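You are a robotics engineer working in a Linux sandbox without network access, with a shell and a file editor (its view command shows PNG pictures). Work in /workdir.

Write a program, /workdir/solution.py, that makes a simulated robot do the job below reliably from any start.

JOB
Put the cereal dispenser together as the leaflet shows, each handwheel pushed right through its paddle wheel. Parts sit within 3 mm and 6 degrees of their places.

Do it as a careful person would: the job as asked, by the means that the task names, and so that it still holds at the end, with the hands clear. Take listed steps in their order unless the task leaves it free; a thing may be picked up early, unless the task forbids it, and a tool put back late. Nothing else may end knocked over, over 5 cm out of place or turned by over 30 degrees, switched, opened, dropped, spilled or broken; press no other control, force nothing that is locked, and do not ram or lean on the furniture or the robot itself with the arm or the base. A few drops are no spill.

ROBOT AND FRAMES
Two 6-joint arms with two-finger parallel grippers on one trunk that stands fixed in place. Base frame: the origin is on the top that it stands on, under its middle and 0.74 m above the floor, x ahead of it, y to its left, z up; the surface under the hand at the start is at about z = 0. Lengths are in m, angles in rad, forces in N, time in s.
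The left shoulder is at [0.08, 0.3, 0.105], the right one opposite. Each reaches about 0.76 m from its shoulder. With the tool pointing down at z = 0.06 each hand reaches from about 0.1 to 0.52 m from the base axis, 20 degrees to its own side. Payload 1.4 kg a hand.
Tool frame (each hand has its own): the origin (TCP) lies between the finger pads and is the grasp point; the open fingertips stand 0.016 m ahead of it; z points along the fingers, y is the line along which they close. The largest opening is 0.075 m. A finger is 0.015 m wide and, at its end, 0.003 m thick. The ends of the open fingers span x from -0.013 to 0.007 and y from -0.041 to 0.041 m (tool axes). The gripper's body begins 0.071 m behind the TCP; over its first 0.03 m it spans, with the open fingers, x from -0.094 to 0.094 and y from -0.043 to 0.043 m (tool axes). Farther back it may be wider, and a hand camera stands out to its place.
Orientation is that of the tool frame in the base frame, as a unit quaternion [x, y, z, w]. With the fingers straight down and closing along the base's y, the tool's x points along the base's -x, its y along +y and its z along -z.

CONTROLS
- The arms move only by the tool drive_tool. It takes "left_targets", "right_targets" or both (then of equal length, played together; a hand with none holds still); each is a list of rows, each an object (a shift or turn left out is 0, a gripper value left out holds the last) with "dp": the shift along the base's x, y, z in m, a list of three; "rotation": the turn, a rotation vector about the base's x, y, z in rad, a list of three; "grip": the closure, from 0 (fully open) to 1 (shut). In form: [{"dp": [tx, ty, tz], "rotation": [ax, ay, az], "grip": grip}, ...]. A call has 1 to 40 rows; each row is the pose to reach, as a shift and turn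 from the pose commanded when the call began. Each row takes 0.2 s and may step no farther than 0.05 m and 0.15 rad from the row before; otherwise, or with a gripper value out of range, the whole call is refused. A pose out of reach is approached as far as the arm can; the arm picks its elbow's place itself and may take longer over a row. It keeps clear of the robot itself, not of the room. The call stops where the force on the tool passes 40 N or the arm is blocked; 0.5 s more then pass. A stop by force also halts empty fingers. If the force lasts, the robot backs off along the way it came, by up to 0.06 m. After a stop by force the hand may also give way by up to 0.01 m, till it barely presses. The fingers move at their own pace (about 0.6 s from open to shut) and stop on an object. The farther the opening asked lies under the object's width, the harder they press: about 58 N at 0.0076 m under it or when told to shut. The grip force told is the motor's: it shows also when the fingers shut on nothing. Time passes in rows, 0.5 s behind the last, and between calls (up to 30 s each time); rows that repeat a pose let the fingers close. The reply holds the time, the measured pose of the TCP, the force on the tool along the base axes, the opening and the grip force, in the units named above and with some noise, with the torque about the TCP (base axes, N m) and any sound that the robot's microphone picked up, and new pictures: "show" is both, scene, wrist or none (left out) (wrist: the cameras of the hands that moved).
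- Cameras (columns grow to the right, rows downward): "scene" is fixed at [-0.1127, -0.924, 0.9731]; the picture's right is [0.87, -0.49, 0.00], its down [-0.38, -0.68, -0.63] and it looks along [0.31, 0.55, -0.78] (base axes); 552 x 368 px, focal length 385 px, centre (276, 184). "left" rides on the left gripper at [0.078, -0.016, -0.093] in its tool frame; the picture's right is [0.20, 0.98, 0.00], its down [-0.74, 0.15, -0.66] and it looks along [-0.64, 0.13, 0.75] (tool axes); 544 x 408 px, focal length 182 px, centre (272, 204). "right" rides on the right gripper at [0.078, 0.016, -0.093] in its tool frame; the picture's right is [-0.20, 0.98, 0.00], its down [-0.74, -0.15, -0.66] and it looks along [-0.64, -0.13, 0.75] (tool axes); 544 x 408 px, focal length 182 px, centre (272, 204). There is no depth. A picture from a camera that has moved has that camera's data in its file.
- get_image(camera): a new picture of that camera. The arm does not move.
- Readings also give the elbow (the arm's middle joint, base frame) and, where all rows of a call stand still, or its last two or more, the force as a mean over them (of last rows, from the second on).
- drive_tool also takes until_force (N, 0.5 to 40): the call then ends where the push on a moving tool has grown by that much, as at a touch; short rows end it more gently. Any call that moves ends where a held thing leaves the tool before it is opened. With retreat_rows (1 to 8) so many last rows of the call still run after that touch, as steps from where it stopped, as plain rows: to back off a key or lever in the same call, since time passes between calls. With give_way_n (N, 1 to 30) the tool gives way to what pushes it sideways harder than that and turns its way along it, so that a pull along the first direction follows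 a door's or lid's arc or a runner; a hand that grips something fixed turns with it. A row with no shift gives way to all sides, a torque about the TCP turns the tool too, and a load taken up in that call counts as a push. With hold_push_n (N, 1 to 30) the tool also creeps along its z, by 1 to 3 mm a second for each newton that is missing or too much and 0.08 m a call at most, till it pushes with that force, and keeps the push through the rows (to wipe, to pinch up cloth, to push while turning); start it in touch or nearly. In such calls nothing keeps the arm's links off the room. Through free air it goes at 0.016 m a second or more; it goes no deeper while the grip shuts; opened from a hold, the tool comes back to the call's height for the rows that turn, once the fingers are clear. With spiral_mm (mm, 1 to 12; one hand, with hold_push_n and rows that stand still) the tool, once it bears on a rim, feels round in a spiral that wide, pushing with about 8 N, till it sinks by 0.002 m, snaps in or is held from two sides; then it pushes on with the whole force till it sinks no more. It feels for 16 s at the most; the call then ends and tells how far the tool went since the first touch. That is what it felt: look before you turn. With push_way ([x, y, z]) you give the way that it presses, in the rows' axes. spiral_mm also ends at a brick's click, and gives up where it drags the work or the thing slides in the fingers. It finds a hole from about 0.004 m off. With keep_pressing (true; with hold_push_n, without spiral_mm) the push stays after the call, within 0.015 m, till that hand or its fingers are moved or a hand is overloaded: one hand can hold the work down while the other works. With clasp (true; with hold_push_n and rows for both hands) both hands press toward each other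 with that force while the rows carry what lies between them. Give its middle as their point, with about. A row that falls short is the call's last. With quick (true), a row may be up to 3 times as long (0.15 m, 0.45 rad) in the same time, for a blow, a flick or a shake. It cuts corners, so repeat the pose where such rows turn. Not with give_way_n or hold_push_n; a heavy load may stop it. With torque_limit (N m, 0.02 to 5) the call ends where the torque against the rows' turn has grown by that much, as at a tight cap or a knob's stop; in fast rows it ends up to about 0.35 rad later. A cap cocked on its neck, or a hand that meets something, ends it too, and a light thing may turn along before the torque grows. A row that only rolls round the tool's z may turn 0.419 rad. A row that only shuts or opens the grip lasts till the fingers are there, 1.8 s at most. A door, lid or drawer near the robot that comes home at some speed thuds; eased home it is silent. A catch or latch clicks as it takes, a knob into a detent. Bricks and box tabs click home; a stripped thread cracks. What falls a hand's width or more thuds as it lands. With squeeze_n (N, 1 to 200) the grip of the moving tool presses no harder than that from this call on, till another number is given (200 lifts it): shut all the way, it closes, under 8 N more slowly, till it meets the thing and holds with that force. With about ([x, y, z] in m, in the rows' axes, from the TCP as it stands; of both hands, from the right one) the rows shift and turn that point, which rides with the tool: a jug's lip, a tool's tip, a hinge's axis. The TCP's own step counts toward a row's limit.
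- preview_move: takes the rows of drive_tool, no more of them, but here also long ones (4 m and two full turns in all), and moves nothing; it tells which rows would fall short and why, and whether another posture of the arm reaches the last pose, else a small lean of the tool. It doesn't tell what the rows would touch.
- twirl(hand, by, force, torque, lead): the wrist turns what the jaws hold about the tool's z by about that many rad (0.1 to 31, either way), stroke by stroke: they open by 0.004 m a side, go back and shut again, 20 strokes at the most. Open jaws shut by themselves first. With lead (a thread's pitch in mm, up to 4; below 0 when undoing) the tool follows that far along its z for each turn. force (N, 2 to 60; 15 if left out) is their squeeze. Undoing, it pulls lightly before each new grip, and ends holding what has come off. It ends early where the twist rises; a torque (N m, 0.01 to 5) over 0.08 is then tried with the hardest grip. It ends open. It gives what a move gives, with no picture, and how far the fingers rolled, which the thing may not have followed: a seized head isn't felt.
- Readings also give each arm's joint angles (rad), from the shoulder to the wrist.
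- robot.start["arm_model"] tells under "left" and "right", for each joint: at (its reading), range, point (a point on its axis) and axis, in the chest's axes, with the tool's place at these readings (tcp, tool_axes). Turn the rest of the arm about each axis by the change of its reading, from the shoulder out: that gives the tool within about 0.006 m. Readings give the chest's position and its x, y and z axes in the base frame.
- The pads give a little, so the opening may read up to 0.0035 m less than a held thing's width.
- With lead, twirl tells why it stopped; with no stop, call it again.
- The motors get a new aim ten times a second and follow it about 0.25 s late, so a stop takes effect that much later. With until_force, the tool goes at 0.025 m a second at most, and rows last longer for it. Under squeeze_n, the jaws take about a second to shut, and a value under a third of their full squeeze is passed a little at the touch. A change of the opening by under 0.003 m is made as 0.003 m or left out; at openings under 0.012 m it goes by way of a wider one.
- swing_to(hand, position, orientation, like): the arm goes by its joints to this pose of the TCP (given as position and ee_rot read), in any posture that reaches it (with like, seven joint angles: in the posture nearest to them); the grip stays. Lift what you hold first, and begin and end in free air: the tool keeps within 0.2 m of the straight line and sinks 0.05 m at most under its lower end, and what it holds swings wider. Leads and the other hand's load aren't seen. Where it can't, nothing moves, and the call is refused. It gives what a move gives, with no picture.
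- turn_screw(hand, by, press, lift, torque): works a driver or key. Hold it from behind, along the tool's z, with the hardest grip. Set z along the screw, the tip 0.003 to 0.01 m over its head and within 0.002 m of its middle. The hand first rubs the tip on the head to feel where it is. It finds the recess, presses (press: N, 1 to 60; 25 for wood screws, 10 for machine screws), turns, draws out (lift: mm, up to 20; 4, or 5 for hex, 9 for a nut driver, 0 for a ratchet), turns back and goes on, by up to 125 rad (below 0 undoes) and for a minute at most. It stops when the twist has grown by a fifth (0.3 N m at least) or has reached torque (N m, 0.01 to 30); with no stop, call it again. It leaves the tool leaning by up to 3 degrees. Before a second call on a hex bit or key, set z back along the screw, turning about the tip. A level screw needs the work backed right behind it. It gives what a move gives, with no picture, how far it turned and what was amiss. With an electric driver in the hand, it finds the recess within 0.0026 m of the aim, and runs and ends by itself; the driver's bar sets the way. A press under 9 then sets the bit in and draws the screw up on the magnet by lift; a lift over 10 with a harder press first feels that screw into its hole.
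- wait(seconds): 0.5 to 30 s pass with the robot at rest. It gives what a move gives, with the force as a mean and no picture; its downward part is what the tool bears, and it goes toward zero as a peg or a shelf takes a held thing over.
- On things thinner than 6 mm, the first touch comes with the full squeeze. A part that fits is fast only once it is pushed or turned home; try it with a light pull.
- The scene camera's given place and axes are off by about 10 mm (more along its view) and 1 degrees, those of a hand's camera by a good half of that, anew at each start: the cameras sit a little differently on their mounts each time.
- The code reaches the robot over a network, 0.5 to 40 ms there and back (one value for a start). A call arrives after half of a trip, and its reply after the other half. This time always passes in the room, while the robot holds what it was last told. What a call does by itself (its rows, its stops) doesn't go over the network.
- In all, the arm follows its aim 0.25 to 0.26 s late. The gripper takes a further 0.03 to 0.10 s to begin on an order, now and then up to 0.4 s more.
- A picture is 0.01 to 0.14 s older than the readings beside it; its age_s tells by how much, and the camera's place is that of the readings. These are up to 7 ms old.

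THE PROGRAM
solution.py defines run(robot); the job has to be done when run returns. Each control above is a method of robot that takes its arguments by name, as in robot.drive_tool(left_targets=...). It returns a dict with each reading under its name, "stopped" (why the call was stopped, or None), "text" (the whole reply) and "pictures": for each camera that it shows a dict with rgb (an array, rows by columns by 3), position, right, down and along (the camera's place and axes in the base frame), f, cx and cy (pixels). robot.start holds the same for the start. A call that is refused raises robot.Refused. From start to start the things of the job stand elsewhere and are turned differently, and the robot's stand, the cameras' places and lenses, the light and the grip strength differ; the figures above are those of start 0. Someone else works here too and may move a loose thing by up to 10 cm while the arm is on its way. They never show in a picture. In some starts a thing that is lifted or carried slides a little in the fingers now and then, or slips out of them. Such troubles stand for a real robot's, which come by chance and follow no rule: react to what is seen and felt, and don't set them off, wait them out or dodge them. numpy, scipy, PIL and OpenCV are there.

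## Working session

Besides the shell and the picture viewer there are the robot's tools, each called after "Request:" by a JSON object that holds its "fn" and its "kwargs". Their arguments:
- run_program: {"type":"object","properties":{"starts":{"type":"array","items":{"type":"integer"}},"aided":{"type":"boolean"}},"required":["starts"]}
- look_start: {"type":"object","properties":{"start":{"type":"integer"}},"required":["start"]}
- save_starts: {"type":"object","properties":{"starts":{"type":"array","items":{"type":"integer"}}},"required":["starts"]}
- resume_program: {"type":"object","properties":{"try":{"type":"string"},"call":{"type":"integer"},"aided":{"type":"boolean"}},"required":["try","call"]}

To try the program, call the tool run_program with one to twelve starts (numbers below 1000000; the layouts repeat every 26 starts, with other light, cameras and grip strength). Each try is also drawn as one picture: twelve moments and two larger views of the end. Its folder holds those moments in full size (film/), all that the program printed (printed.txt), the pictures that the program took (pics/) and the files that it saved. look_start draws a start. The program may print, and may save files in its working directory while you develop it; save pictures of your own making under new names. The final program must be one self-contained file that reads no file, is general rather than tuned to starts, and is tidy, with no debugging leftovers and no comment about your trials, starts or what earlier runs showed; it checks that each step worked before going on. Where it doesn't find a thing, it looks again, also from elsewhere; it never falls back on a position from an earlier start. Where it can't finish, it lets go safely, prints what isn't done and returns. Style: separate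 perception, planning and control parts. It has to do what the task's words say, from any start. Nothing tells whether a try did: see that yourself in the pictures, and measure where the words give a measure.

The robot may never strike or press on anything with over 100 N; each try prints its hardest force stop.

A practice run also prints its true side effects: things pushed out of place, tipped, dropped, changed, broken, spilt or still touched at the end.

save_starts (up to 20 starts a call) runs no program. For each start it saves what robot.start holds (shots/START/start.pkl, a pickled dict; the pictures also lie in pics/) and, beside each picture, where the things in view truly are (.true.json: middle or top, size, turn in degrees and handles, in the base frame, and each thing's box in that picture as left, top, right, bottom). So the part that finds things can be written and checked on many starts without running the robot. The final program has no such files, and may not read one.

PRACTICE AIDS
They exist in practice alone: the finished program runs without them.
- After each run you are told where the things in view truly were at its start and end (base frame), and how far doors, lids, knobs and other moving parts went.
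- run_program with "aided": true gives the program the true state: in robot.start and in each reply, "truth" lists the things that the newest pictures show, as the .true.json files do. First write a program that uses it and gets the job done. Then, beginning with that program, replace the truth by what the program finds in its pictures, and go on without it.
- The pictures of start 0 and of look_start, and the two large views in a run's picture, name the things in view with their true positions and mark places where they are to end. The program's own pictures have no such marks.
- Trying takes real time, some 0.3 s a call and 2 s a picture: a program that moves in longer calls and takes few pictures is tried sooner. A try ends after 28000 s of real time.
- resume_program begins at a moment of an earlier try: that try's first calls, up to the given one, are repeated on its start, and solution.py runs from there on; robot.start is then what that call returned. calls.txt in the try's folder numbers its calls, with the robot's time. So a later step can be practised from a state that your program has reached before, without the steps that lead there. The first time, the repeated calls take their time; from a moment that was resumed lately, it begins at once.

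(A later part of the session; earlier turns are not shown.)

```bash
cd /workdir; cat src/m_control.py src/f_world.py; cat tools/bed.py tools/dev.py tools/devsol.py
```

```text
# ======================================================================================
# Control: moving an arm and its fingers
# ======================================================================================

TREMOR = np.array([1.3, 1.0, -1.0, 1.0, 1.0, 1.0])
ROW_SHIFT, ROW_TURN, MOST_ROWS, STOP_GAP, LIGHTENING = 0.048, 0.145, 40, 1.2 * DEG, 3.0


class Trouble(Exception):
    """Something did not work as planned; the gravity tells how much that speaks against trying it the same way again."""

    gravity = 1.8


class Change(Trouble):
    """A thing has moved or slipped, so the plan no longer holds."""

    gravity = 0.6


class Cramped(Trouble):
    """A row came too near the robot itself, or a joint's stop."""


class DeadEnd(Exception):
    """The job cannot be finished."""


def dead_bands(q):
    """How far each joint's aim has to lead before it moves; shoulder and elbow stick more as they bear more."""
    upper = UPPER_ARM * np.sin(q[..., 1])
    fore = (rot_y(q[..., 1] + q[..., 2] - np.pi / 2) @ FOREARM)[..., 0]
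    bands = np.zeros(q.shape) + [0.4, 0.45, 0.75, 1.42, 1.0, 0.78]
    bands[..., 1] += np.abs(4.5 * upper + 3.0 * fore + 0.1)
    bands[..., 2] += np.abs(2.1 * fore)
    return bands * DEG


def paced(q, durations):
    """Resamples postures so that each step lasts one row; the durations of the given steps are in rows."""
    clock = np.r_[0, np.cumsum(durations + 1e-9)]
    ticks = np.linspace(0, clock[-1], int(np.ceil(clock[-1])) + 1)[1:]
    return np.stack([np.interp(ticks, clock, joint) for joint in q.T], 1)


class Arm:
    """Drives one arm to true poses. Its aim is the posture last commanded, as the motors read it."""

    def __init__(self, robot, world, hand):
        self.robot, self.world, self.hand, self.tool = robot, world, hand, world.tools[hand]
        self.aim, self.reply, self.vigour = self.tool.q.copy(), robot.start, np.ones(6)

    def send(self, rows, grip=None):
        base, poses = tool_pose(self.hand, self.aim), tool_pose(self.hand, rows)
        targets = [{"dp": (pose[:3, 3] - base[:3, 3]).tolist(), "rotation": rot_log(pose[:3, :3] @ base[:3, :3].T).tolist()}
                   for pose in poses]
        if grip is not None:
            targets[0]["grip"] = float(np.clip(1 - grip / WIDEST, 0, 1))
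        try:
            self.reply = self.robot.drive_tool(**{self.hand + "_targets": targets})
        except self.robot.Refused as refusal:
            raise Trouble(f"a move was refused: {refusal}") from refusal
        self.world.note(self.reply)
        self.aim = self.tool.q.copy()
        if self.reply["stopped"]:
            raise Trouble(f"the {self.hand} arm {self.reply['stopped']}")
        if "short by" in self.reply["text"]:
            raise Cramped(f"the {self.hand} arm does not reach there")
        self.aim = rows[-1].copy()

    def readings_for(self, pose):
        """The joints' readings for a true pose. Where a joint is at its stop, the tool leans rather than leave its place."""
        q, error = joints_for(self.hand, pose) - self.tool.misreading(), self.tool.misreading()
        free = (q > LOWER + STOP_GAP) & (q < UPPER - STOP_GAP)
        q = np.clip(q, LOWER + STOP_GAP, UPPER - STOP_GAP)
        for _ in range(0 if free.all() else 4):
            reached, weights = tool_pose(self.hand, q + error), 1 / spread(1, 3)
            slopes = jacobian(self.hand, q + error, reached)[:, free] * weights[:, None]
            q[free] += np.linalg.lstsq(slopes, offset(reached, pose) * weights, rcond=1e-3)[0]
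        return q

    def drive(self, rows, grip=None):
        """Runs through postures, as the motors read them, with more rows where a step is too long."""
        steps, rows = [], np.clip(rows, LOWER + STOP_GAP, UPPER - STOP_GAP)
        for a, b in zip([self.aim, *rows], rows):
            poses = tool_pose(self.hand, np.array([a, b]))
            count = int(max(apart(*poses) / ROW_SHIFT, angle_between(*poses) / ROW_TURN)) + 1
            steps += list(np.linspace(a, b, count + 1)[1:])
        for chunk in np.array_split(np.array(steps), (len(steps) - 1) // MOST_ROWS + 1):
            self.send(chunk, grip)

    def trembling(self, rows, tail, strength=1.0):
        """Adds the small to and fro that frees the joints from their friction, dying away over the tail."""
        sizes = strength * np.r_[np.full(len(rows), 1.65), np.linspace(1.95, 1.05, tail), 0]
        rows = np.concatenate([rows, np.repeat(rows[-1:], tail + 1, 0)])
        return rows + (sizes * (-1) ** np.arange(len(rows)))[:, None] * TREMOR * self.vigour * dead_bands(rows)

    def learn_from_rest(self):
        """In free air and after a tremor the arm should rest where it is aimed; a joint that stuck needs more vigour."""
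        errors = self.tool.q - self.aim
        self.vigour = np.clip(self.vigour + 0.15 * ramp(np.abs(errors), 0.25 * DEG, 0.5 * DEG) - 0.03, 0.95, 1.35)
        self.aim += errors * (0.6 + 0.35 * ramp(np.abs(errors), 1 * DEG, 2.5 * DEG))

    def travel(self, path, body, grip=None, settle=False):
        """Follows true postures, slower where little room is left and toward the ends."""
        q = dense(path, 0.006)
        poses = tool_pose(self.hand, q)
        turns_by = angle_between(poses[1:], poses[:-1])
        strides = np.maximum(apart(poses[1:], poses[:-1]), 0.2 * turns_by)
        gone = np.cumsum(strides)
        speeds = np.minimum(np.clip(0.8 * body.clearance(q[1:]), 0.011, 0.04), 0.01 + 0.6 * np.minimum(gone, gone[-1] - gone))
        rows = paced(q, np.maximum(strides / speeds, np.maximum(turns_by, np.abs(np.diff(q, axis=0)).max(1)) / 0.125))
        lead = 0.8 * dead_bands(rows) * np.tanh(np.diff(rows, axis=0, prepend=q[:1]) / 0.006)
        rows = rows - self.tool.misreading()
        self.drive(np.concatenate([rows + lead, self.trembling(rows[-1:], 7) if settle else rows[-1:] + lead[-1:]]), grip)
        self.aim = np.clip(self.aim, self.tool.q - 3 * DEG, self.tool.q + 3 * DEG)
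        if settle:
            self.learn_from_rest()

    def glide(self, targets, step=4 * MM, tail=8, free=True):
        """Moves the tool straight through true poses, freed from friction."""
        poses = [self.tool.pose()]
        for target in targets:
            start = poses[-1]
            count = int(max(apart(start, target), 0.12 * angle_between(start, target)) / step) + 1
            poses += [blend(start, target, share) for share in np.linspace(0, 1, count + 1)[1:]]
        rows = np.array([self.readings_for(pose) for pose in poses[1:]])
        lead = 0.2 * dead_bands(rows) * np.tanh(np.diff(rows, axis=0, prepend=self.tool.q[None]) / 0.006)
        lead[-1] = 0
        try:
            self.drive(self.trembling(rows + lead, tail))
        except Cramped:
            self.drive(self.trembling(rows[np.argmin(norm(rows - self.aim)):], tail, 0.45))
        if free:
            if apart(self.tool.pose(), poses[-1]) > 6 * MM and norm(self.reply[self.hand + "_contact_force"]) > 12:
                raise Trouble(f"the {self.hand} hand has met something")
            self.learn_from_rest()

    def sweep(self, poses):
        """Leads the tool through true poses that lie close together, one for each row."""
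        self.drive(self.trembling(joints_for(self.hand, poses) - self.tool.misreading(), 2))

    def haul(self, path):
        """Moves the tool along true poses against a drag, aiming ahead by what the soft joints give, and lifting a little."""
        lead, rise, k = np.zeros(6), 0.0, 0
        for _ in range(len(path) + 18):
            self.drive(np.linspace(self.aim, self.readings_for(shifted(path[k], rise * UP)) + lead, 4)[1:])
            force, behind = self.reply[self.hand + "_contact_force"], apart(self.tool.pose(), path[k])
            lead = np.clip(lead + 0.8 * (self.readings_for(path[k]) - self.tool.q), -30 * DEG, 30 * DEG)
            rise += 0.6 * MM * (force[2] + LIGHTENING)
            if (k == len(path) - 1 and behind < 5 * MM) or norm(force) > 30:
                break
            k = min(k + (behind < 0.012), len(path) - 1)

    def relax(self):
        count = int(np.abs(self.aim - self.tool.q).max() / (3 * DEG)) + 1
        self.drive(np.linspace(self.aim, self.tool.q, count + 1)[1:])

    def grip(self, opening):
        self.send(self.aim[None], opening)


# ======================================================================================
# Perception: what is believed about the arms, the cameras and the parts (a Kalman filter)
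# ======================================================================================

class Belief:
    """The joint covariance of the errors of everything that is estimated."""

    def __init__(self):
        self.covariance, self.members = np.zeros((0, 0)), []

    def enrol(self, member, deviations):
        start = len(self.covariance)
        self.covariance = np.pad(self.covariance, (0, len(deviations)))
        self.members.append(member)
        slots = slice(start, len(self.covariance))
        self.covariance[slots, slots] = np.diag(deviations ** 2)
        return slots

    def change(self, slots, mapping, added):
        self.covariance[slots] = mapping @ self.covariance[slots]
        self.covariance[:, slots] = self.covariance[:, slots] @ mapping.T
        self.covariance[slots, slots] += added

    def doubt(self, twists, floor):
        return twists @ self.covariance @ twists.T + np.diag(floor ** 2)

    def learn(self, twists, fit, floor):
        weights, pull = fit.likelihood()
        gain = self.covariance @ twists.T @ np.linalg.inv(np.eye(6) + weights @ self.doubt(twists, floor))
        self.covariance -= gain @ weights @ twists @ self.covariance
        self.covariance = (self.covariance + self.covariance.T) / 2
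        change = gain @ pull
        for member in self.members:
            member.correct(change[member.slots])


class Node:
    """A pose that is estimated relative to its parent, or to the robot's base if it has none."""

    def __init__(self, belief, parent, local, deviations):
        self.belief, self.parent, self.local = belief, parent, local
        self.slots = belief.enrol(self, deviations)

    def pose(self):
        return self.local if self.parent is None else self.parent.pose() @ self.local

    def twists(self):
        """The twist of this pose, in its own axes, for each of the belief's errors."""
        if self.parent is None:
            out = np.zeros((6, len(self.belief.covariance)))
        else:
            out = adjoint(inverse(self.local)) @ self.parent.twists()
        out[:, self.slots] += np.eye(6)
        return out

    def correct(self, change):
        self.local = nudged(self.local, change)

    def looseness(self, deviations):
        """The covariance of a doubt given in the parent's axes; what a tool holds turns about the fingers."""
        back = inverse(self.local)
        root = adjoint(back if isinstance(self.parent, Tool) else turned(back[:3, :3])) * deviations
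        return root @ root.T

    def loosen(self, deviations, kept=1.0):
        self.belief.change(self.slots, kept * np.eye(6), self.looseness(deviations))

    def put(self, parent, local, deviations):
        self.parent, self.local = parent, local
        self.loosen(deviations, kept=0.0)


class Tool:
    """Where a tool truly is: its joints read wrong by a fixed part and by one that changes with posture."""

    FIXED = np.array([1.5, 1.5, 1.5, 1.8, 1.8, 2.5]) * DEG
    CHANGING = np.array([0.2, 0.3, 0.3, 0.35, 0.35, 0.35]) * DEG

    def __init__(self, belief, hand, q, opening):
        self.belief, self.hand, self.q, self.opening = belief, hand, q, opening
        self.errors = np.zeros(12)
        self.slots = belief.enrol(self, np.r_[self.FIXED, self.CHANGING])

    def misreading(self):
        return self.errors[:6] + self.errors[6:]

    def joints(self):
        return self.q + self.misreading()

    def pose(self):
        return tool_pose(self.hand, self.joints())

    def spare(self, q):
        """The joints' room in a true posture; their stops go by the readings."""
        return joint_room(q - self.misreading())

    def twists(self):
        out = np.zeros((6, len(self.belief.covariance)))
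        out[:, self.slots] = np.tile(jacobian(self.hand, self.joints(), self.pose()), 2)
        return out

    def correct(self, change):
        self.errors += change

    def moved(self, q, opening):
        kept = np.exp(-min(0.02, 4 * norm(q - self.q)) - norm(q - self.q) / 1.2)
        self.errors[6:] *= kept
        changing = slice(self.slots.start + 6, self.slots.stop)
        self.belief.change(changing, kept * np.eye(6), np.diag(self.CHANGING ** 2 * (1 - kept ** 2)))
        self.q, self.opening = q, opening


class Part(Node):
    """A part of the dispenser. Its parent is the tool that holds it or the part that it sits on."""

    def __init__(self, belief, name, kind):
        super().__init__(belief, None, at(), np.zeros(6))
        self.name, self.kind, self.known = name, kind, False
        self.misses = self.sightings = self.credit = self.holes_seen = self.times_moved = 0
        self.grasp = self.home = None
        self.fallen = self.belied = self.suspect = False

    def held(self):
        return isinstance(self.parent, Tool)

    def seated(self):
        return isinstance(self.parent, Part)

    def middle(self):
        return carry(self.pose(), self.kind.middle)

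    def lay(self, pose, shift, turn):
        """Believes the part to lie on the table, within that many millimetres and degrees."""
        self.put(None, pose, spread((shift, shift, 0.3), (0.3, 0.3, turn)))
        self.known, self.misses = True, 0

    def sit(self, support, home, play):
        """Believes the part to sit in its place on another one, which may have shifted a little as it went in."""
        self.put(support, home, play)
        self.home = home
        support.loosen(spread((1, 1, 0), (0, 0, 0.3)))

    def unseat(self):
        """Believes the part to hang loosely where it is."""
        self.put(None, self.pose(), spread(2, 2))

    def relabel(self, pose, wanted):
        """Takes that one of its alike orientations which brings the pose nearest to the wanted one."""
        self.turn_axes(self.kind.symmetries[np.argmin(angle_between(pose @ self.kind.symmetries, wanted))])

    def turn_axes(self, turn):
        self.local = self.local @ turn
        self.belief.change(self.slots, adjoint(inverse(turn)), 0.0)

    def overlaps(self, other):
        points = carry(inverse(other.pose()) @ self.pose(), self.kind.skin)
        low, high = other.kind.skin.min(0) + 4 * MM, other.kind.skin.max(0) - 4 * MM
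        return np.mean(np.all((points > low - [0, 0, 0.01]) & (points < high), 1)) > 0.12


def joints_read(reply, hand):
    """The posture as the motors read it; the tool's pose tells it more steadily than the joints' angles."""
    return joints_for(hand, frame(reply[hand + "_position"], Rotation.from_quat(reply[hand + "_ee_rot"]).as_matrix()))


SPARE_HOPPERS = 2


class World:
    """Everything that is believed. At first it has room for more hoppers than there are, as they are easily mistaken."""

    def __init__(self, start):
        self.belief = Belief()
        self.tools = {hand: Tool(self.belief, hand, joints_read(start, hand), start[hand + "_finger_gap"]) for hand in SIDES}
        self.cameras = {"scene": Node(self.belief, None, View(start["pictures"]["scene"]).told_pose, spread((9, 9, 15), 1.0))}
        for hand, tool in self.tools.items():
            mount = inverse(tool.pose()) @ View(start["pictures"][hand]).told_pose
            self.cameras[hand] = Node(self.belief, tool, mount, spread((4.5, 4.5, 7), 0.55))
        chute, paddle, hopper = chute_kind(), paddle_kind(), hopper_kind()
        kinds = [("stand", stand_kind()), ("tray", tray_kind()), ("bridge", bridge_kind())]
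        for colour in ("orange", "green"):
            kinds += [("chute", chute), ("paddle wheel", paddle), ("hopper", hopper),
                      (colour + " handwheel", handwheel_kind(colour)), (colour + " lid", lid_kind(colour))]
        self.parts = [Part(self.belief, name, kind) for name, kind in kinds + SPARE_HOPPERS * [("hopper", hopper)]]
        self.rests, self.setbacks, self.bare_spots, self.caution = [], [], [], 1.0

    def note(self, reply):
        for hand, tool in self.tools.items():
            tool.moved(joints_read(reply, hand), reply[hand + "_finger_gap"])

    def named(self, name):
        return [part for part in self.parts if part.name == name]

    def known(self):
        return [part for part in self.parts if part.known]

    def held(self):
        return [part for part in self.parts if part.held()]

    def bears(self, part):
        return any(other.parent is part for other in self.parts)

    def has_room(self, part):
        """Whether a part on the table would be clear of the other parts where it is believed to lie."""
        others = [other for other in self.known() if other is not part and not other.held() and not other.misses]
        return not any(part.overlaps(other) or other.overlaps(part) for other in others)

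    def lose(self, part):
        """Believes a part to have fallen from where it was, with all that it bore."""
        for other in self.parts:
            if other.parent is part:
                self.lose(other)
        part.put(None, part.pose(), spread(50, 30))
        part.known, part.fallen = False, True

    def forget(self, part):
        """Notes that a hand's camera has not found a part where it was believed to lie."""
        part.known = False
        self.bare_spots.append((part.kind, part.pose()))

    def drop_doubles(self):
        """Where two alike parts are believed to lie in one place, one of them has yet to be found."""
        for pair in combinations([part for part in self.known() if part.parent is None], 2):
            if pair[0].kind is pair[1].kind and norm(pair[0].middle() - pair[1].middle()) < 0.6 * pair[0].kind.radius:
                min(pair, key=lambda part: part.credit).known = False

    def best_hoppers(self):
        return sorted(self.named("hopper"), key=lambda part: -part.credit * part.known)[:2]

    def drop_spares(self):
        self.parts = [part for part in self.parts if part.name != "hopper" or part in self.best_hoppers()]

    def missing(self):
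        """The parts whose places are not known for sure."""
        parts = [part for part in self.parts if part.name != "hopper"] + self.best_hoppers()
        return [part for part in parts if not part.known or part.misses and part.parent is None or part.sightings < 1 + part.kind.shape.clear]

    def layout(self):
        return {part: part.pose() for part in self.known() if not part.held()}
exec(open('/workdir/tools/dev.py').read())
def bed(robot,run,call):
    global REC
    hook(99); REC=Rec(robot,call)
    job=loads(open(min(glob.glob('/workdir/runs/%s*/cp_%d.pkl'%(run,call)),key=len),'rb').read())
    job.eyes.views={h:View(pickle.load(open('/workdir/shots/0/start.pkl','rb'))['pictures'][h]) for h in SIDES}
    seat=job.planner.seats[0]; seat.part.sit(seat.support.part,seat.local,seat.play); seat.part.known=True
    def show(tag):
        r=REC.get_image(camera='scene'); print(tag,truth(seat.part,job.world))
    show('before')
    for lengthwise in (False,True,False):
        hand,path=job.planner.nudges(seat,lengthwise)[0]; h=job.hands[hand]; print(hand,joints_for(hand,path[0])/DEG//1)
        h.go(path[0], PUSH_OPENING, settle=True)
        for ps in np.split(path[1:], [2, 4]):
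            h.arm.glide(ps, step=5 * MM, tail=4, free=False); p=ps[-1]
            show('err %s F %s'%(((inverse(seat.pose())@h.tool.pose()-inverse(seat.pose())@p)[:3,3]/MM).round(1),h.arm.reply[h.name+'_contact_force']))
    h.look([seat.part]); show('after')
"""Dev harness: exec'd by solution.py. Logs calls, pictures and checkpoints."""
import os
os.environ['OMP_NUM_THREADS']='1'; os.environ['OPENBLAS_NUM_THREADS']='1'
import sys,pickle,time,json,io,types,copy
sys.path.insert(0,'/workdir/tools')
exec(open('/workdir/tools/dbg.py').read())
import sol
class Rec:
    def __init__(s,robot,n=0): s.r=robot; s.n=n; s.start=robot.start; s.Refused=robot.Refused; s.truth={}; s.T=None; s.t=0; s.last=None
    def __getattr__(s,k):
        if k.startswith('__'): raise AttributeError(k)
        f=getattr(s.r,k)
        def g(**kw):
            r=f(**kw); s.n+=1; s.t=r.get('t',s.t); s.last=r
            if r.get('truth') and r.get('pictures'): s.T=r['truth']
            if k=='drive_tool':
                with open('moves.pkl','ab') as o: pickle.dump((s.n,kw,{a:b for a,b in r.items() if a not in('pictures','truth')}),o)
                if r['stopped'] or 'short' in r['text'] or 'sound' in r['text'].lower(): log('  TEXT',r['stopped'],' | '.join([l for l in r['text'].split('\n') if not l.startswith(('left_','right_','chest','t:','truth','left joints','right joints'))][:3]))
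            return r
        return g
REC=None
World.caution=1.0; Part.sightings=Part.credit=Part.holes_seen=Part.times_moved=0; Part.fallen=Part.belied=Part.suspect=False; Part.home=property(lambda s:s.__dict__.get('home',s.local),lambda s,v:s.__dict__.__setitem__('home',v)); Part.grasp=None; Grasp.margins=1.0
def log(*a):
    with open('log.txt','a') as o: print('%3d %5.0f'%(REC.n,REC.t),*a,file=o)
class P(pickle.Pickler):
    def persistent_id(s,o):
        if isinstance(o,Rec): return 'robot'
        if isinstance(o,Kind): return 'kind:'+KN[id(o)]
KN={}
KINDS={}
def kinds():
    if not KINDS:
        KINDS.update({'stand':stand_kind(),'tray':tray_kind(),'bridge':bridge_kind(),'chute':chute_kind(),'paddle wheel':paddle_kind(),'hopper':hopper_kind()})
        for c in('orange','green'): KINDS[c+' handwheel']=handwheel_kind(c); KINDS[c+' lid']=lid_kind(c)
    return KINDS
class U(pickle.Unpickler):
    def persistent_load(s,p): return REC if p=='robot' else kinds()[p[5:]]
def dumps(o,world):
    KN.update({id(p.kind):p.name for p in world.parts}); b=io.BytesIO(); P(b).dump(o); return b.getvalue()
def loads(b):
    o=U(io.BytesIO(b)).load()
    if isinstance(o,tuple): o[0].__dict__.setdefault('bare_spots',[])
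    if isinstance(o,Job):
        o.world.setbacks=[x if isinstance(x,tuple) else (x,1.8) for x in o.world.__dict__.get('setbacks',[])]
        if hasattr(o,'arms'):
            o.hands={}
            for n,a in o.__dict__.pop('arms').items():
                h=o.hands[n]=Hand.__new__(Hand); h.__dict__.update(world=o.world,eyes=o.eyes,name=n,arm=a,tool=a.tool,gripped=None); a.__dict__.setdefault('vigour',np.ones(6))
        o.__dict__.setdefault('shaken',[]); o.__dict__.setdefault('impasses',0)
        if o.planner:
            o.world.__dict__.setdefault('bare_spots',[])
            for a,b in zip(o.planner.seats,leaflet_seats(o.world)): a.__dict__.update({k:v for k,v in b.__dict__.items() if k not in("part","support") and not(k=='sound' and hasattr(a,k))})
    return o
def checkpoint(job,tag=''):
    for h in job.hands.values(): h.arm.reply={k:v for k,v in h.arm.reply.items() if k!='pictures'}
    v=job.eyes.views; job.eyes.views={}
    open('cp_%d.pkl'%REC.n,'wb').write(dumps(job,job.world)); log('CHECKPOINT',tag); job.eyes.views=v
def short(p): return ''.join(w[:2] for w in p.name.split())
def true_of(p,W):
    T=getattr(REC,'T',None)
    if not T: return None
    REC.truth.update({t['name']:t for t in T if 'stand' in t['name']}); st=REC.truth.get('dispenser stand'); c=[t for t in T if TN.get(t['name'])==p.name]
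    if not c or not st: return None
    S=frame((*st['centre'][:2],0),rot_z(st['yaw']*DEG)); m=carry(inverse(W.named('stand')[0].pose()),p.middle())
    t=min(c,key=lambda t:norm(carry(inverse(S),np.array(t['centre']))-m))
    return carry(inverse(S),np.array(t['centre'])),t,st,m
def truth(p,W):
    r=true_of(p,W)
    if r is None: return ''
    x,t,st,m=r
    return 'T %s yaw %d tilt %d z %s bel %s st %s'%((x/MM).round(1),t['yaw']-st['yaw'],t['tilt'],t['foot_top_z'],((m-x)/MM).round(0),st['centre'][:2])
def wrap(cls,name,after=None,before=None):
    f=getattr(cls,name)
    def g(self,*a,**k):
        if before: before(self,*a,**k)
        r=f(self,*a,**k)
        if after: after(self,r,*a,**k)
        return r
    setattr(cls,name,g)
class Enough(Exception): pass
sol.print=lambda *a,**k: None if str(a[0]).startswith('Trying') else print(*a,**k)
def hook(steps):
    study=Eyes.study
    def study2(self,camera,picture,watched=()):
        T=getattr(REC,'T',None) if REC.n else REC.start.get('truth')
        with open('look_%d_%s.pkl'%(REC.n,camera),'wb') as o: o.write(dumps((self.world,camera,{**picture,'rgb':cv2.imencode('.png',picture['rgb'])[1]},list(watched),T),self.world))
        t=time.time(); tried={}; fol=Sight.follow; known=set(self.world.known())
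        def fol2(s,part,w):
            f=fol(s,part,w); tried[part]=f; return f
        Sight.follow=fol2
        try: s=study(self,camera,picture,watched)
        finally: Sight.follow=fol
        out=''
        for p in self.world.parts:
            f=s.fits.get(p) or tried.get(p)
            if f is not None and (p in watched or f is not tried.get(p) or (p not in s.fits and p.misses)):
                out+=' %s%s %.2f/%d'%('!' if p not in s.fits else '+' if f is not tried.get(p) else '',short(p),f.support,f.size)
            if self.robot is not None and self.world.rests and (p in known)!=p.known: log('FOUND' if p.known else 'LOST',p.name,camera,(p.middle()/MM).round(),truth(p,self.world))
        log(' look',camera,out)
        return s
    Eyes.study=study2
    def gl(self,r,targets,*a,**k):
        e=offset(targets[-1],self.tool.pose()); R=targets[-1][:3,:3]
        log('  glide err',(R@e[:3]/MM).round(1),(R@e[3:]/DEG).round(1),'F',self.reply[self.hand+'_contact_force'])
    wrap(Arm,'glide',gl); wrap(Arm,'haul',gl)
    wrap(Arm,'grip',lambda self,r,o:log('  grip %.0f -> %.1f'%(o/MM,self.tool.opening/MM)))
    wrap(Seat,'misfit',lambda self,r,gap:log('   misfit@%.0f %.1f %.1f'%(gap/MM,r[0]/MM,r[1]/MM),(offset(self.pose_at(gap),self.part.pose())/spread(1,1)).round(1)))
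    wrap(Arm,'sweep',lambda self,r,p:log('  circle',len(p),'F',self.reply[self.hand+'_contact_force']))
    wrap(Job,'verify',None,lambda self,seat,shown:log('  verify',short(seat.part),shown,'%.2f'%seat.fault()))
    def done(self,r,m):
        p=m.part; log('  DONE',p.name,(offset(m.seat.local,p.local)/spread(1,1)).round(1) if m.seat and p.parent else '',truth(p,self.world))
    def mv(self,m):
        REC.move=m; log('MOVE',m.part.name,m.take.hand,'%.1f'%m.cost,'seat' if m.seat else m.put.place.pose[:2,3],joints_for(m.take.hand,m.take.tool)/DEG//1,joints_for(m.put.hand,m.put.tool)/DEG//1,'plan %.0fs'%(time.process_time()-REC.t0))
    wrap(Job,'carry_out',done,mv)
    def st(self):
        checkpoint(self); REC.t0=time.process_time(); REC.steps=getattr(REC,'steps',0)+1 if 'steps' in REC.__dict__ else 1
        if REC.steps>steps: raise Enough()
    wrap(Job,'step',None,st)
    wrap(Hand,'push_again',lambda self,r,seat,hold:log('  PUSHED',seat.part.name),lambda self,seat,hold:log('PUSH',seat.part.name,self.name,joints_for(self.name,hold)/DEG//1))
    def rec(self):
        m=REC.__dict__.get('move'); log('TROUBLE',sys.exc_info()[1],truth(m.part,self.world) if m else '')
    wrap(Job,'recover',None,rec)
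def dev_run(robot,resume=None,steps=99):
    global REC
    hook(steps); REC=Rec(robot,resume[1] if resume else 0)
    if resume:
        job=loads(open(min(glob.glob('/workdir/runs/%s*/cp_%d.pkl'%resume),key=len),'rb').read()); Job.survey=lambda s:None
        job.eyes.views={h:View(pickle.load(open('/workdir/shots/0/start.pkl','rb'))['pictures'][h]) for h in SIDES}
    else: job=Job(REC)
    try:
        try: job.assemble(); log('FINISHED')
        except (DeadEnd,Trouble,robot.Refused) as r: log('STOPPING',r)
        job.finish(); job.eyes.look('scene')
        for s in job.planner.seats if job.planner else ():
            r=true_of(s.part,job.world)
            if r is not None:
                want=carry(s.pose(at()),s.part.kind.middle); log('END',short(s.part),((r[0]-want)/MM).round(1),'yaw',(r[1]['yaw']-r[2]['yaw']+45)%90-45,'tilt',r[1]['tilt'],'bel %.2f'%(s.fault() if s.taken() else 9))
    except Enough: pass
exec(open('/workdir/tools/dev.py').read())
def run(robot): dev_run(robot)
```

```bash
cd /workdir; sed -n 262,298p src/k_plan.py; cat src/d_parts.py
```

```text
    def pushes(self, seat):
        """The hands and tool poses with which a seated handwheel can be pushed, the best first."""
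        layout, outward, ranked = self.world.layout(), seat.direction(), []
        tools = seat.pose() @ at(0, KNOB_FACE + 5) @ turned(Rotation.random(3000, np.random.default_rng(0)).as_matrix()) @ at(z=-10)
        tools = tools[(tools[:, :3, 2] @ outward < 0) & (tools[:, 2, 2] < -0.1)]
        for hand, tool in self.world.tools.items():
            body = Body(tool, self.room({p: pose for p, pose in layout.items() if p is not seat.part}, hand), PUSH_OPENING)
            touches = touching(hand, seat, tools)
            q = joints_for(hand, np.stack([shifted(touches, gap * outward) for gap in (0, STAND_OFF / 2, STAND_OFF)]))
            spare, gap = body.spare(q).min(0), body.clearance(q.reshape(-1, 6), seat.place().supports).reshape(3, -1).min(0)
            costs = 2 * ramp(spare, 0.25, LEAST_ROOM) ** 2 + 3 * ramp(gap, 0.025, LEAST_GAP) ** 2 + tools[:, :3, 2] @ outward + 0.05 * q[0, :, 5] ** 2
            ranked += [(costs[k], body, q[2, k], touches[k]) for k in np.flatnonzero((spare > LEAST_ROOM) & (gap > LEAST_GAP))]
        for _, body, front, touch in sorted(ranked, key=lambda entry: entry[0])[:8]:
            if Route(body, PARKED[body.hand], front).find(rounds=1) is not None:
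                yield body.hand, touch

    def nudges(self, seat, lengthwise):
        """The hands and tool paths with which the fingertips push two opposite walls of a tray from inside, the best first."""
        layout, ranked = {p: pose for p, pose in self.world.layout().items() if p is not seat.part}, []
        turn, reach, lean = (ACROSS, 95, 24 * DEG) if lengthwise else (at(), 35, 14 * DEG)
        tips = np.array([at(0, side * reach, height, rot_x(side * lean))
                         for side, height in ((0, 36), (0, 10), (1, 9), (0, 10), (-1, 9), (0, 10), (0, 36))])
        for hand, tool in self.world.tools.items():
            body = Body(tool, self.room(layout, hand), PUSH_OPENING)
            for grasp in (g for flip in turns(rot_z, 2) for g in pinches(flip, 0, 0, 0, range(-40, 41, 10))):
                path = seat.pose() @ turn @ tips @ grasp.pose
                q = joints_for(hand, path)
                spare, gap = body.spare(q).min(), body.clearance(q, seat.place().supports).min()
                if spare > LEAST_ROOM and gap > LEAST_GAP / 2:
                    cost = grasp.cost + 2 * ramp(spare, 0.25, LEAST_ROOM) ** 2 + 3 * ramp(gap, 0.012, 0) ** 2
                    ranked.append((cost + np.abs(q[0] - tool.joints()) @ LEVERS, hand, path))
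        return [(hand, path) for _, hand, path in sorted(ranked, key=lambda entry: entry[0])]

    def direct(self, part, goal, layout, seat=None):
        if part.held():
            takes = self.present_hold(part)
            puts = self.holds(part, goal, layout, False, takes)


# ======================================================================================
# The parts: how they look, lie and may be held
# ======================================================================================

def turns(rotate, count):
    return turned(rotate(np.arange(count) * 2 * np.pi / count))


class Grasp:
    """The tool's pose in a part's axes, with the width gripped and the opening to come in with.

    A grasp that is only planned keeps the full margins; one that has been made needs just a share of them.
    """

    def __init__(self, pose, width, opening, cost=0.0, margins=1.0):
        self.pose, self.width, self.opening, self.cost, self.margins = pose, width, opening, cost, margins

    def release(self):
        return min(self.opening, self.width + 13 * MM)


def pinches(spot, depth, width, opening, leans, best_lean=0, cost=0.0):
    """Grasps that close along the spot's y, with the fingertips that far below it, at each lean."""
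    tip = np.array([(6, 0, 16), (-3, 0, 16), (-11, 0, 11), (-29, 0, -11), (-65, 0, -51)])
    found = []
    for lean in leans:
        rotation = rot_y(-lean * DEG) @ FINGERS_DOWN
        height = -depth - (tip @ rotation.T)[:, 2].min()
        back = -(rotation @ [-1, 0, 16 - min(depth / 2, 8)])[0]
        found.append(Grasp(spot @ at(back, 0, height, rotation), width * MM, opening * MM, cost + ((lean - best_lean) / 40) ** 2))
    return found


class Kind:
    """What alike parts share.

    Lies are the poses in which such a part rests on the table, the usual one first; marks are spots of a known colour.
    The fingers may come at it slanted sideways by one of the slants; it then tips up as they close.
    """

    def __init__(self, shape, symmetries, lies, grasps, marks=None, slants=(0,)):
        self.shape, self.symmetries, self.lies, self.grasps = shape, symmetries, lies, grasps
        self.slants, self.skin = np.array(slants) * DEG, shape.skin()
        corners = shape.triangles.reshape(-1, 3)
        self.middle = (corners.min(0) + corners.max(0)) / 2
        self.radius = norm(corners - self.middle).max()
        self.marks = marks or [(shape.colour, self.middle)]

    def nearest_lie(self, pose):
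        lies = np.concatenate([lie @ self.symmetries for lie in self.lies])
        return lies[np.argmax(lies[:, 2, :3] @ pose[2, :3])]

    def level(self, pose):
        """The resting pose nearest to a pose."""
        lie = self.nearest_lie(pose)
        turn = pose[:3, :3] @ lie[:3, :3].T
        flat = rot_z(np.arctan2(turn[1, 0] - turn[0, 1], turn[0, 0] + turn[1, 1]))
        return frame(np.r_[pose[:2, 3], lie[2, 3]], flat @ lie[:3, :3])

    def tipped(self, pose):
        return np.max((self.lies[0] @ self.symmetries)[:, 2, :3] @ pose[2, :3]) < 0.7

    def headings(self, lie, step):
        """The turns on the table that make a difference to a part that lies like this."""
        alike = np.sum((lie @ self.symmetries @ inverse(lie))[:, 2, 2] > 0.999)
        return np.arange(0, 2 * np.pi / alike - 1e-6, step)


ACROSS = turned(rot_z(np.pi / 2))
WINDOW_X, PIN_X, HOLE_Z, KNOB_RADIUS, KNOB_FACE = 60, 128, 51, 17, -42.3


def stand_kind():
    s = Shape("steel")
    s.block(139.7, 62.1, 3.7, 16, bevel=2.8)
    s.keep_clear(140, 62, 0, 20)
    for side in (-1, 1):
        s.block(8.6, 29, 16, 109.4, at(side * PIN_X), caps=(0, 1), unseen=(0,), bevel=0.8)
        s.loft([(circle(4.9, 12), 109.4), (circle(4.9, 12), 130)], at(side * PIN_X), caps=(0, 1), round_sides=True,
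               unseen=(0,), bevel=2)
        s.block(89.4, 1.35, 16, 19.8, at(0, side * 43), caps=(0, 1))
        s.block(1.35, 29.4, 16, 19.8, at(side * 103), caps=(0, 1))
        s.block(27.9, 6.3, 5.1, 16.15, at(side * WINDOW_X, -56), colour="green" if side > 0 else "orange")
        s.keep_clear(8.5, 28.5, 18, 110, side * PIN_X)
        s.keep_clear(5, 5, 110, 130, side * PIN_X)
    grasps = [g for side in (-1, 1) for turn in turns(rot_z, 2)
              for g in pinches(at(side * PIN_X, 0, 109.5) @ ACROSS @ turn, 35, 17.2, 45, range(-30, 51, 10))]
    marks = [("orange", np.array([-WINDOW_X, -56, 16]) * MM), ("green", np.array([WINDOW_X, -56, 16]) * MM)]
    return Kind(s, turns(rot_z, 1), [at()], grasps, marks)


def tray_kind():
    s = Shape("black")
    outer, inner = square(100, 39.9, 7.1), square(97.6, 37.5, 4.7)
    s.loft([(outer, 0), (outer, 20), (inner, 20), (inner, 2.5)], round_sides=True, soft=(0, 1, 2), unseen=(3,), bevel=(7.5, 1.1, 1.1, 0))
    s.keep_clear(100, 40, 0, 2.5)
    s.keep_walls_clear(100, 40, 2.5, 20)
    grasps = [g for turn in turns(rot_z, 2) for x in (0, -15, 15, -45, 45)
              for g in pinches(at(x, 38.8, 20) @ turn, 10.5, 2.5, 30, range(-40, 41, 10), 0, (x / 30) ** 2)]
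    grasps += [g for turn in turns(rot_z, 2)
               for g in pinches(at(98.5, 0, 20) @ ACROSS @ turn, 10.5, 2.5, 30, range(-30, 41, 10), 0, 1.5)]
    return Kind(s, turns(rot_z, 2), [at()], grasps, slants=(0, -8, 8, -16, 16))


def bridge_kind():
    s = Shape("black")
    edge = [(-140, -22), (-96, -22), (-96, -36), (-24, -36), (-24, -18), (24, -18), (24, -36), (96, -36), (96, -22), (140, -22)]
    outline = np.array(edge + [(-x, -y) for x, y in edge])
    s.loft([(outline, -5.8), (outline, 5.8)], solid=False)
    for facing in (-1, 1):
        s.plate(24, 18, 6 * facing, facing=facing)
        for side in (-1, 1):
            s.plate(22, 22, 6 * facing, at(side * 118), facing)
            s.mark(circle(5.5, 12), at(side * PIN_X, 0, 6 * facing, rot_x((1 - facing) * np.pi / 2)))
            for bar in (-1, 1):
                s.plate(36, 6.9, 6 * facing, at(side * WINDOW_X, bar * 29.1), facing)
                s.plate(6.9, 22.2, 6 * facing, at(side * WINDOW_X + bar * 29.1), facing)
    for side in (-1, 1):
        s.loft([(square(22.2, 22.2), 5.8), (square(22.2, 22.2), -5.8)], at(side * WINDOW_X), caps=(1, -1), solid=False)
        s.keep_clear(36, 36, -6, 6, side * WINDOW_X)
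        s.keep_clear(22, 22, -6, 6, side * 118)
    s.keep_clear(24, 18, -6, 6)
    symmetries = np.concatenate([turns(rot_z, 2), turns(rot_z, 2) @ turned(rot_x(np.pi))])
    return Kind(s, symmetries, [at(z=6)], pinches(at(z=6), 10.5, 36, 58, range(-30, 31, 10), -10),
                slants=(0, -6, 6, -12, 12))


def chute_kind():
    s = Shape("white")
    outer, inner, spout, bore = square(29, 29, 3.7), square(25.9, 25.9, 0.5), square(20.4, 20.4, 1), square(17.5, 17.5, 0.5)
    s.loft([(spout, 0), (spout, 16), (outer, 16), (outer, 66), (inner, 66), (inner, 26), (bore, 16), (bore, 0)],
           caps=(0, 0), round_sides=True, unseen=(1, 5, 6))
    for side in (-1, 1):
        s.mark(circle(4.5, 12), at(0, side * 29, HOLE_Z, rot_x(-side * np.pi / 2)))
    s.keep_walls_clear(29, 29, 16, 66)
    s.keep_clear(21, 21, 0, 16)
    grasps = [g for turn in turns(rot_z, 4)[:2] for g in pinches(at(z=66) @ turn, 22, 58, 75, [*range(-60, 61, 10), 90], 5)]
    grasps += [g for turn in turns(rot_z, 4)[:2] for flip in turns(rot_z, 2)
               for g in pinches(turn @ at(0, 27.5, 66) @ flip, 14, 3.1, 28, range(-20, 21, 10), 0, 2.0)]
    on_side = at(0, 33, 29, rot_x(90 * DEG))
    return Kind(s, turns(rot_z, 2), [at(), on_side, on_side @ ACROSS], grasps)


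def paddle_kind():
    s = Shape("red")
    s.loft([(circle(7.3, 12), -25.3), (circle(7.3, 12), 25.3)], ALONG_Y, round_sides=True)
    for turn in turns(rot_z, 6):
        s.block(6.75, 1.1, -19.25, 19.25, ALONG_Y @ turn @ at(14.05))
    for side in (-1, 1):
        s.mark(circle(4.4, 12), at(0, side * 25.3, 0, rot_x(-side * np.pi / 2)))
    s.keep_clear(12, 25, -19, 19)
    s.keep_clear(21, 19, -3, 3)
    symmetries = np.concatenate([turns(rot_y, 6), turns(rot_y, 6) @ turned(rot_z(np.pi))])
    return Kind(s, symmetries, [at(z=18.7), at(0, 0, 26, rot_x(63 * DEG))],
                pinches(at(z=18.5) @ ACROSS, 11, 22.7, 40, range(-40, 51, 10), 0))


def handwheel_kind(colour):
    s = Shape(colour)
    s.loft([(circle(KNOB_RADIUS), KNOB_FACE), (circle(KNOB_RADIUS), -21.4)], ALONG_Y, round_sides=True, bevel=2.6)
    s.loft([(circle(7, 12), -21.4), (circle(7, 12), -18.7)], ALONG_Y, caps=(0, 1), round_sides=True, unseen=(0,))
    s.loft([(circle(4.07, 12), -18.7), (circle(4.07, 12), 39), (circle(2.7, 12), 42.5)], ALONG_Y, caps=(0, 1),
           round_sides=True, soft=(1, 2), colour="steel")
    s.keep_clear(15, 11, -15, 15, 0, -32)
    s.keep_clear(4, 32, -4, 4, 0, 10.5)
    grasps = [g for turn in turns(rot_z, 2)
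              for g in pinches(at(0, -34, 5) @ ACROSS @ turn, 11, 34.4, 56, range(-30, 51, 10), 0)]
    lies = [at(z=KNOB_RADIUS), at(0, 0, -KNOB_FACE, rot_x(90 * DEG))]
    return Kind(s, turns(rot_y, 24), lies, grasps, [(colour, np.array([0, -32, 0]) * MM)])


def hopper_kind():
    s = Shape("haze", clear=True)
    s.loft([(square(half, half), z) for half, z in ((25.5, 0), (25.5, 11.8), (47.5, 39.5), (47.5, 130), (44.6, 130))], caps=(0, 0))
    s.keep_walls_clear(47.5, 47.5, 30, 130)
    s.keep_clear(28, 28, 0, 30)
    grasps = [g for turn in turns(rot_z, 2) for g in pinches(at(0, 46, 130) @ turn, 24, 2, 30, range(-50, 51, 10), 20)]
    grasps += pinches(at(25, 0, 5, rot_y(90 * DEG)) @ at(rotation=rot_z(np.pi)), 34, 51, 72, (0,), cost=3.0)
    return Kind(s, turns(rot_z, 4), [at(), at(0, 65, 47.5, rot_x(90 * DEG))], grasps)


def lid_kind(colour):
    s = Shape(colour)
    plug = square(43.7, 43.7, 3.4)
    s.loft([(plug, 0), (plug, 8.4)], round_sides=True, unseen=(1,), bevel=(1.8, 0))
    s.block(48.3, 48.3, 8.4, 11.1, bevel=0.3)
    s.loft([(circle(9.2), 11.1), (circle(9.5), 23.5), (circle(11.8), 28.2), (circle(11.8), 32)], caps=(0, 1), round_sides=True,
           soft=(1, 2), bevel=(0, 0, 0, 0.8))
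    s.keep_clear(48.5, 48.5, 0, 10)
    s.keep_clear(9, 9, 10, 32)
    grasps = [g for turn in turns(rot_z, 24)[:6] for g in pinches(at(z=32) @ turn, 17, 22, 48, range(-50, 51, 10), 20)]
    return Kind(s, turns(rot_z, 4), [at()], grasps, [(colour, np.array([0, 0, 11]) * MM)])


def finger_shape(hand, opening):
    """The fingers as their camera sees them; the carriage and the body only hide."""
    s, half = Shape("finger"), opening / MM / 2
    for side in (-1, 1):
        root = -67 if side == -SIDES[hand] else -61.5
        rings = [(np.array([(6, 0.3), (6, thick), (6 - wide, thick), (6 - wide, hollow)]) + [0, half], z)
                 for z, wide, thick, hollow in ((root, 85, 23.3, 3.2), (-50.5, 71, 23.8, 3.2), (-10.6, 35.4, 7.3, 0.8),
                                                (11, 16.7, 3.3, 0), (16, 8.9, 2.4, -0.2))]
        s.loft([((ring * [1, side])[::side], z) for ring, z in rings], round_sides=True, soft=(4,), unseen=(0, 1, 2, 3))
    count = len(s.edges)
    s.block(8, 20, -80, -60.5, at(-2, -SIDES[hand] * (half - 17)))
    s.block(20, 14, -80, -60, at(-70, SIDES[hand] * (half + 10)))
    s.block(47, 49, -100, -70, at(-44))
    s.edges, s.outline_only = s.edges[:count], s.outline_only[:count]
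    return s
```

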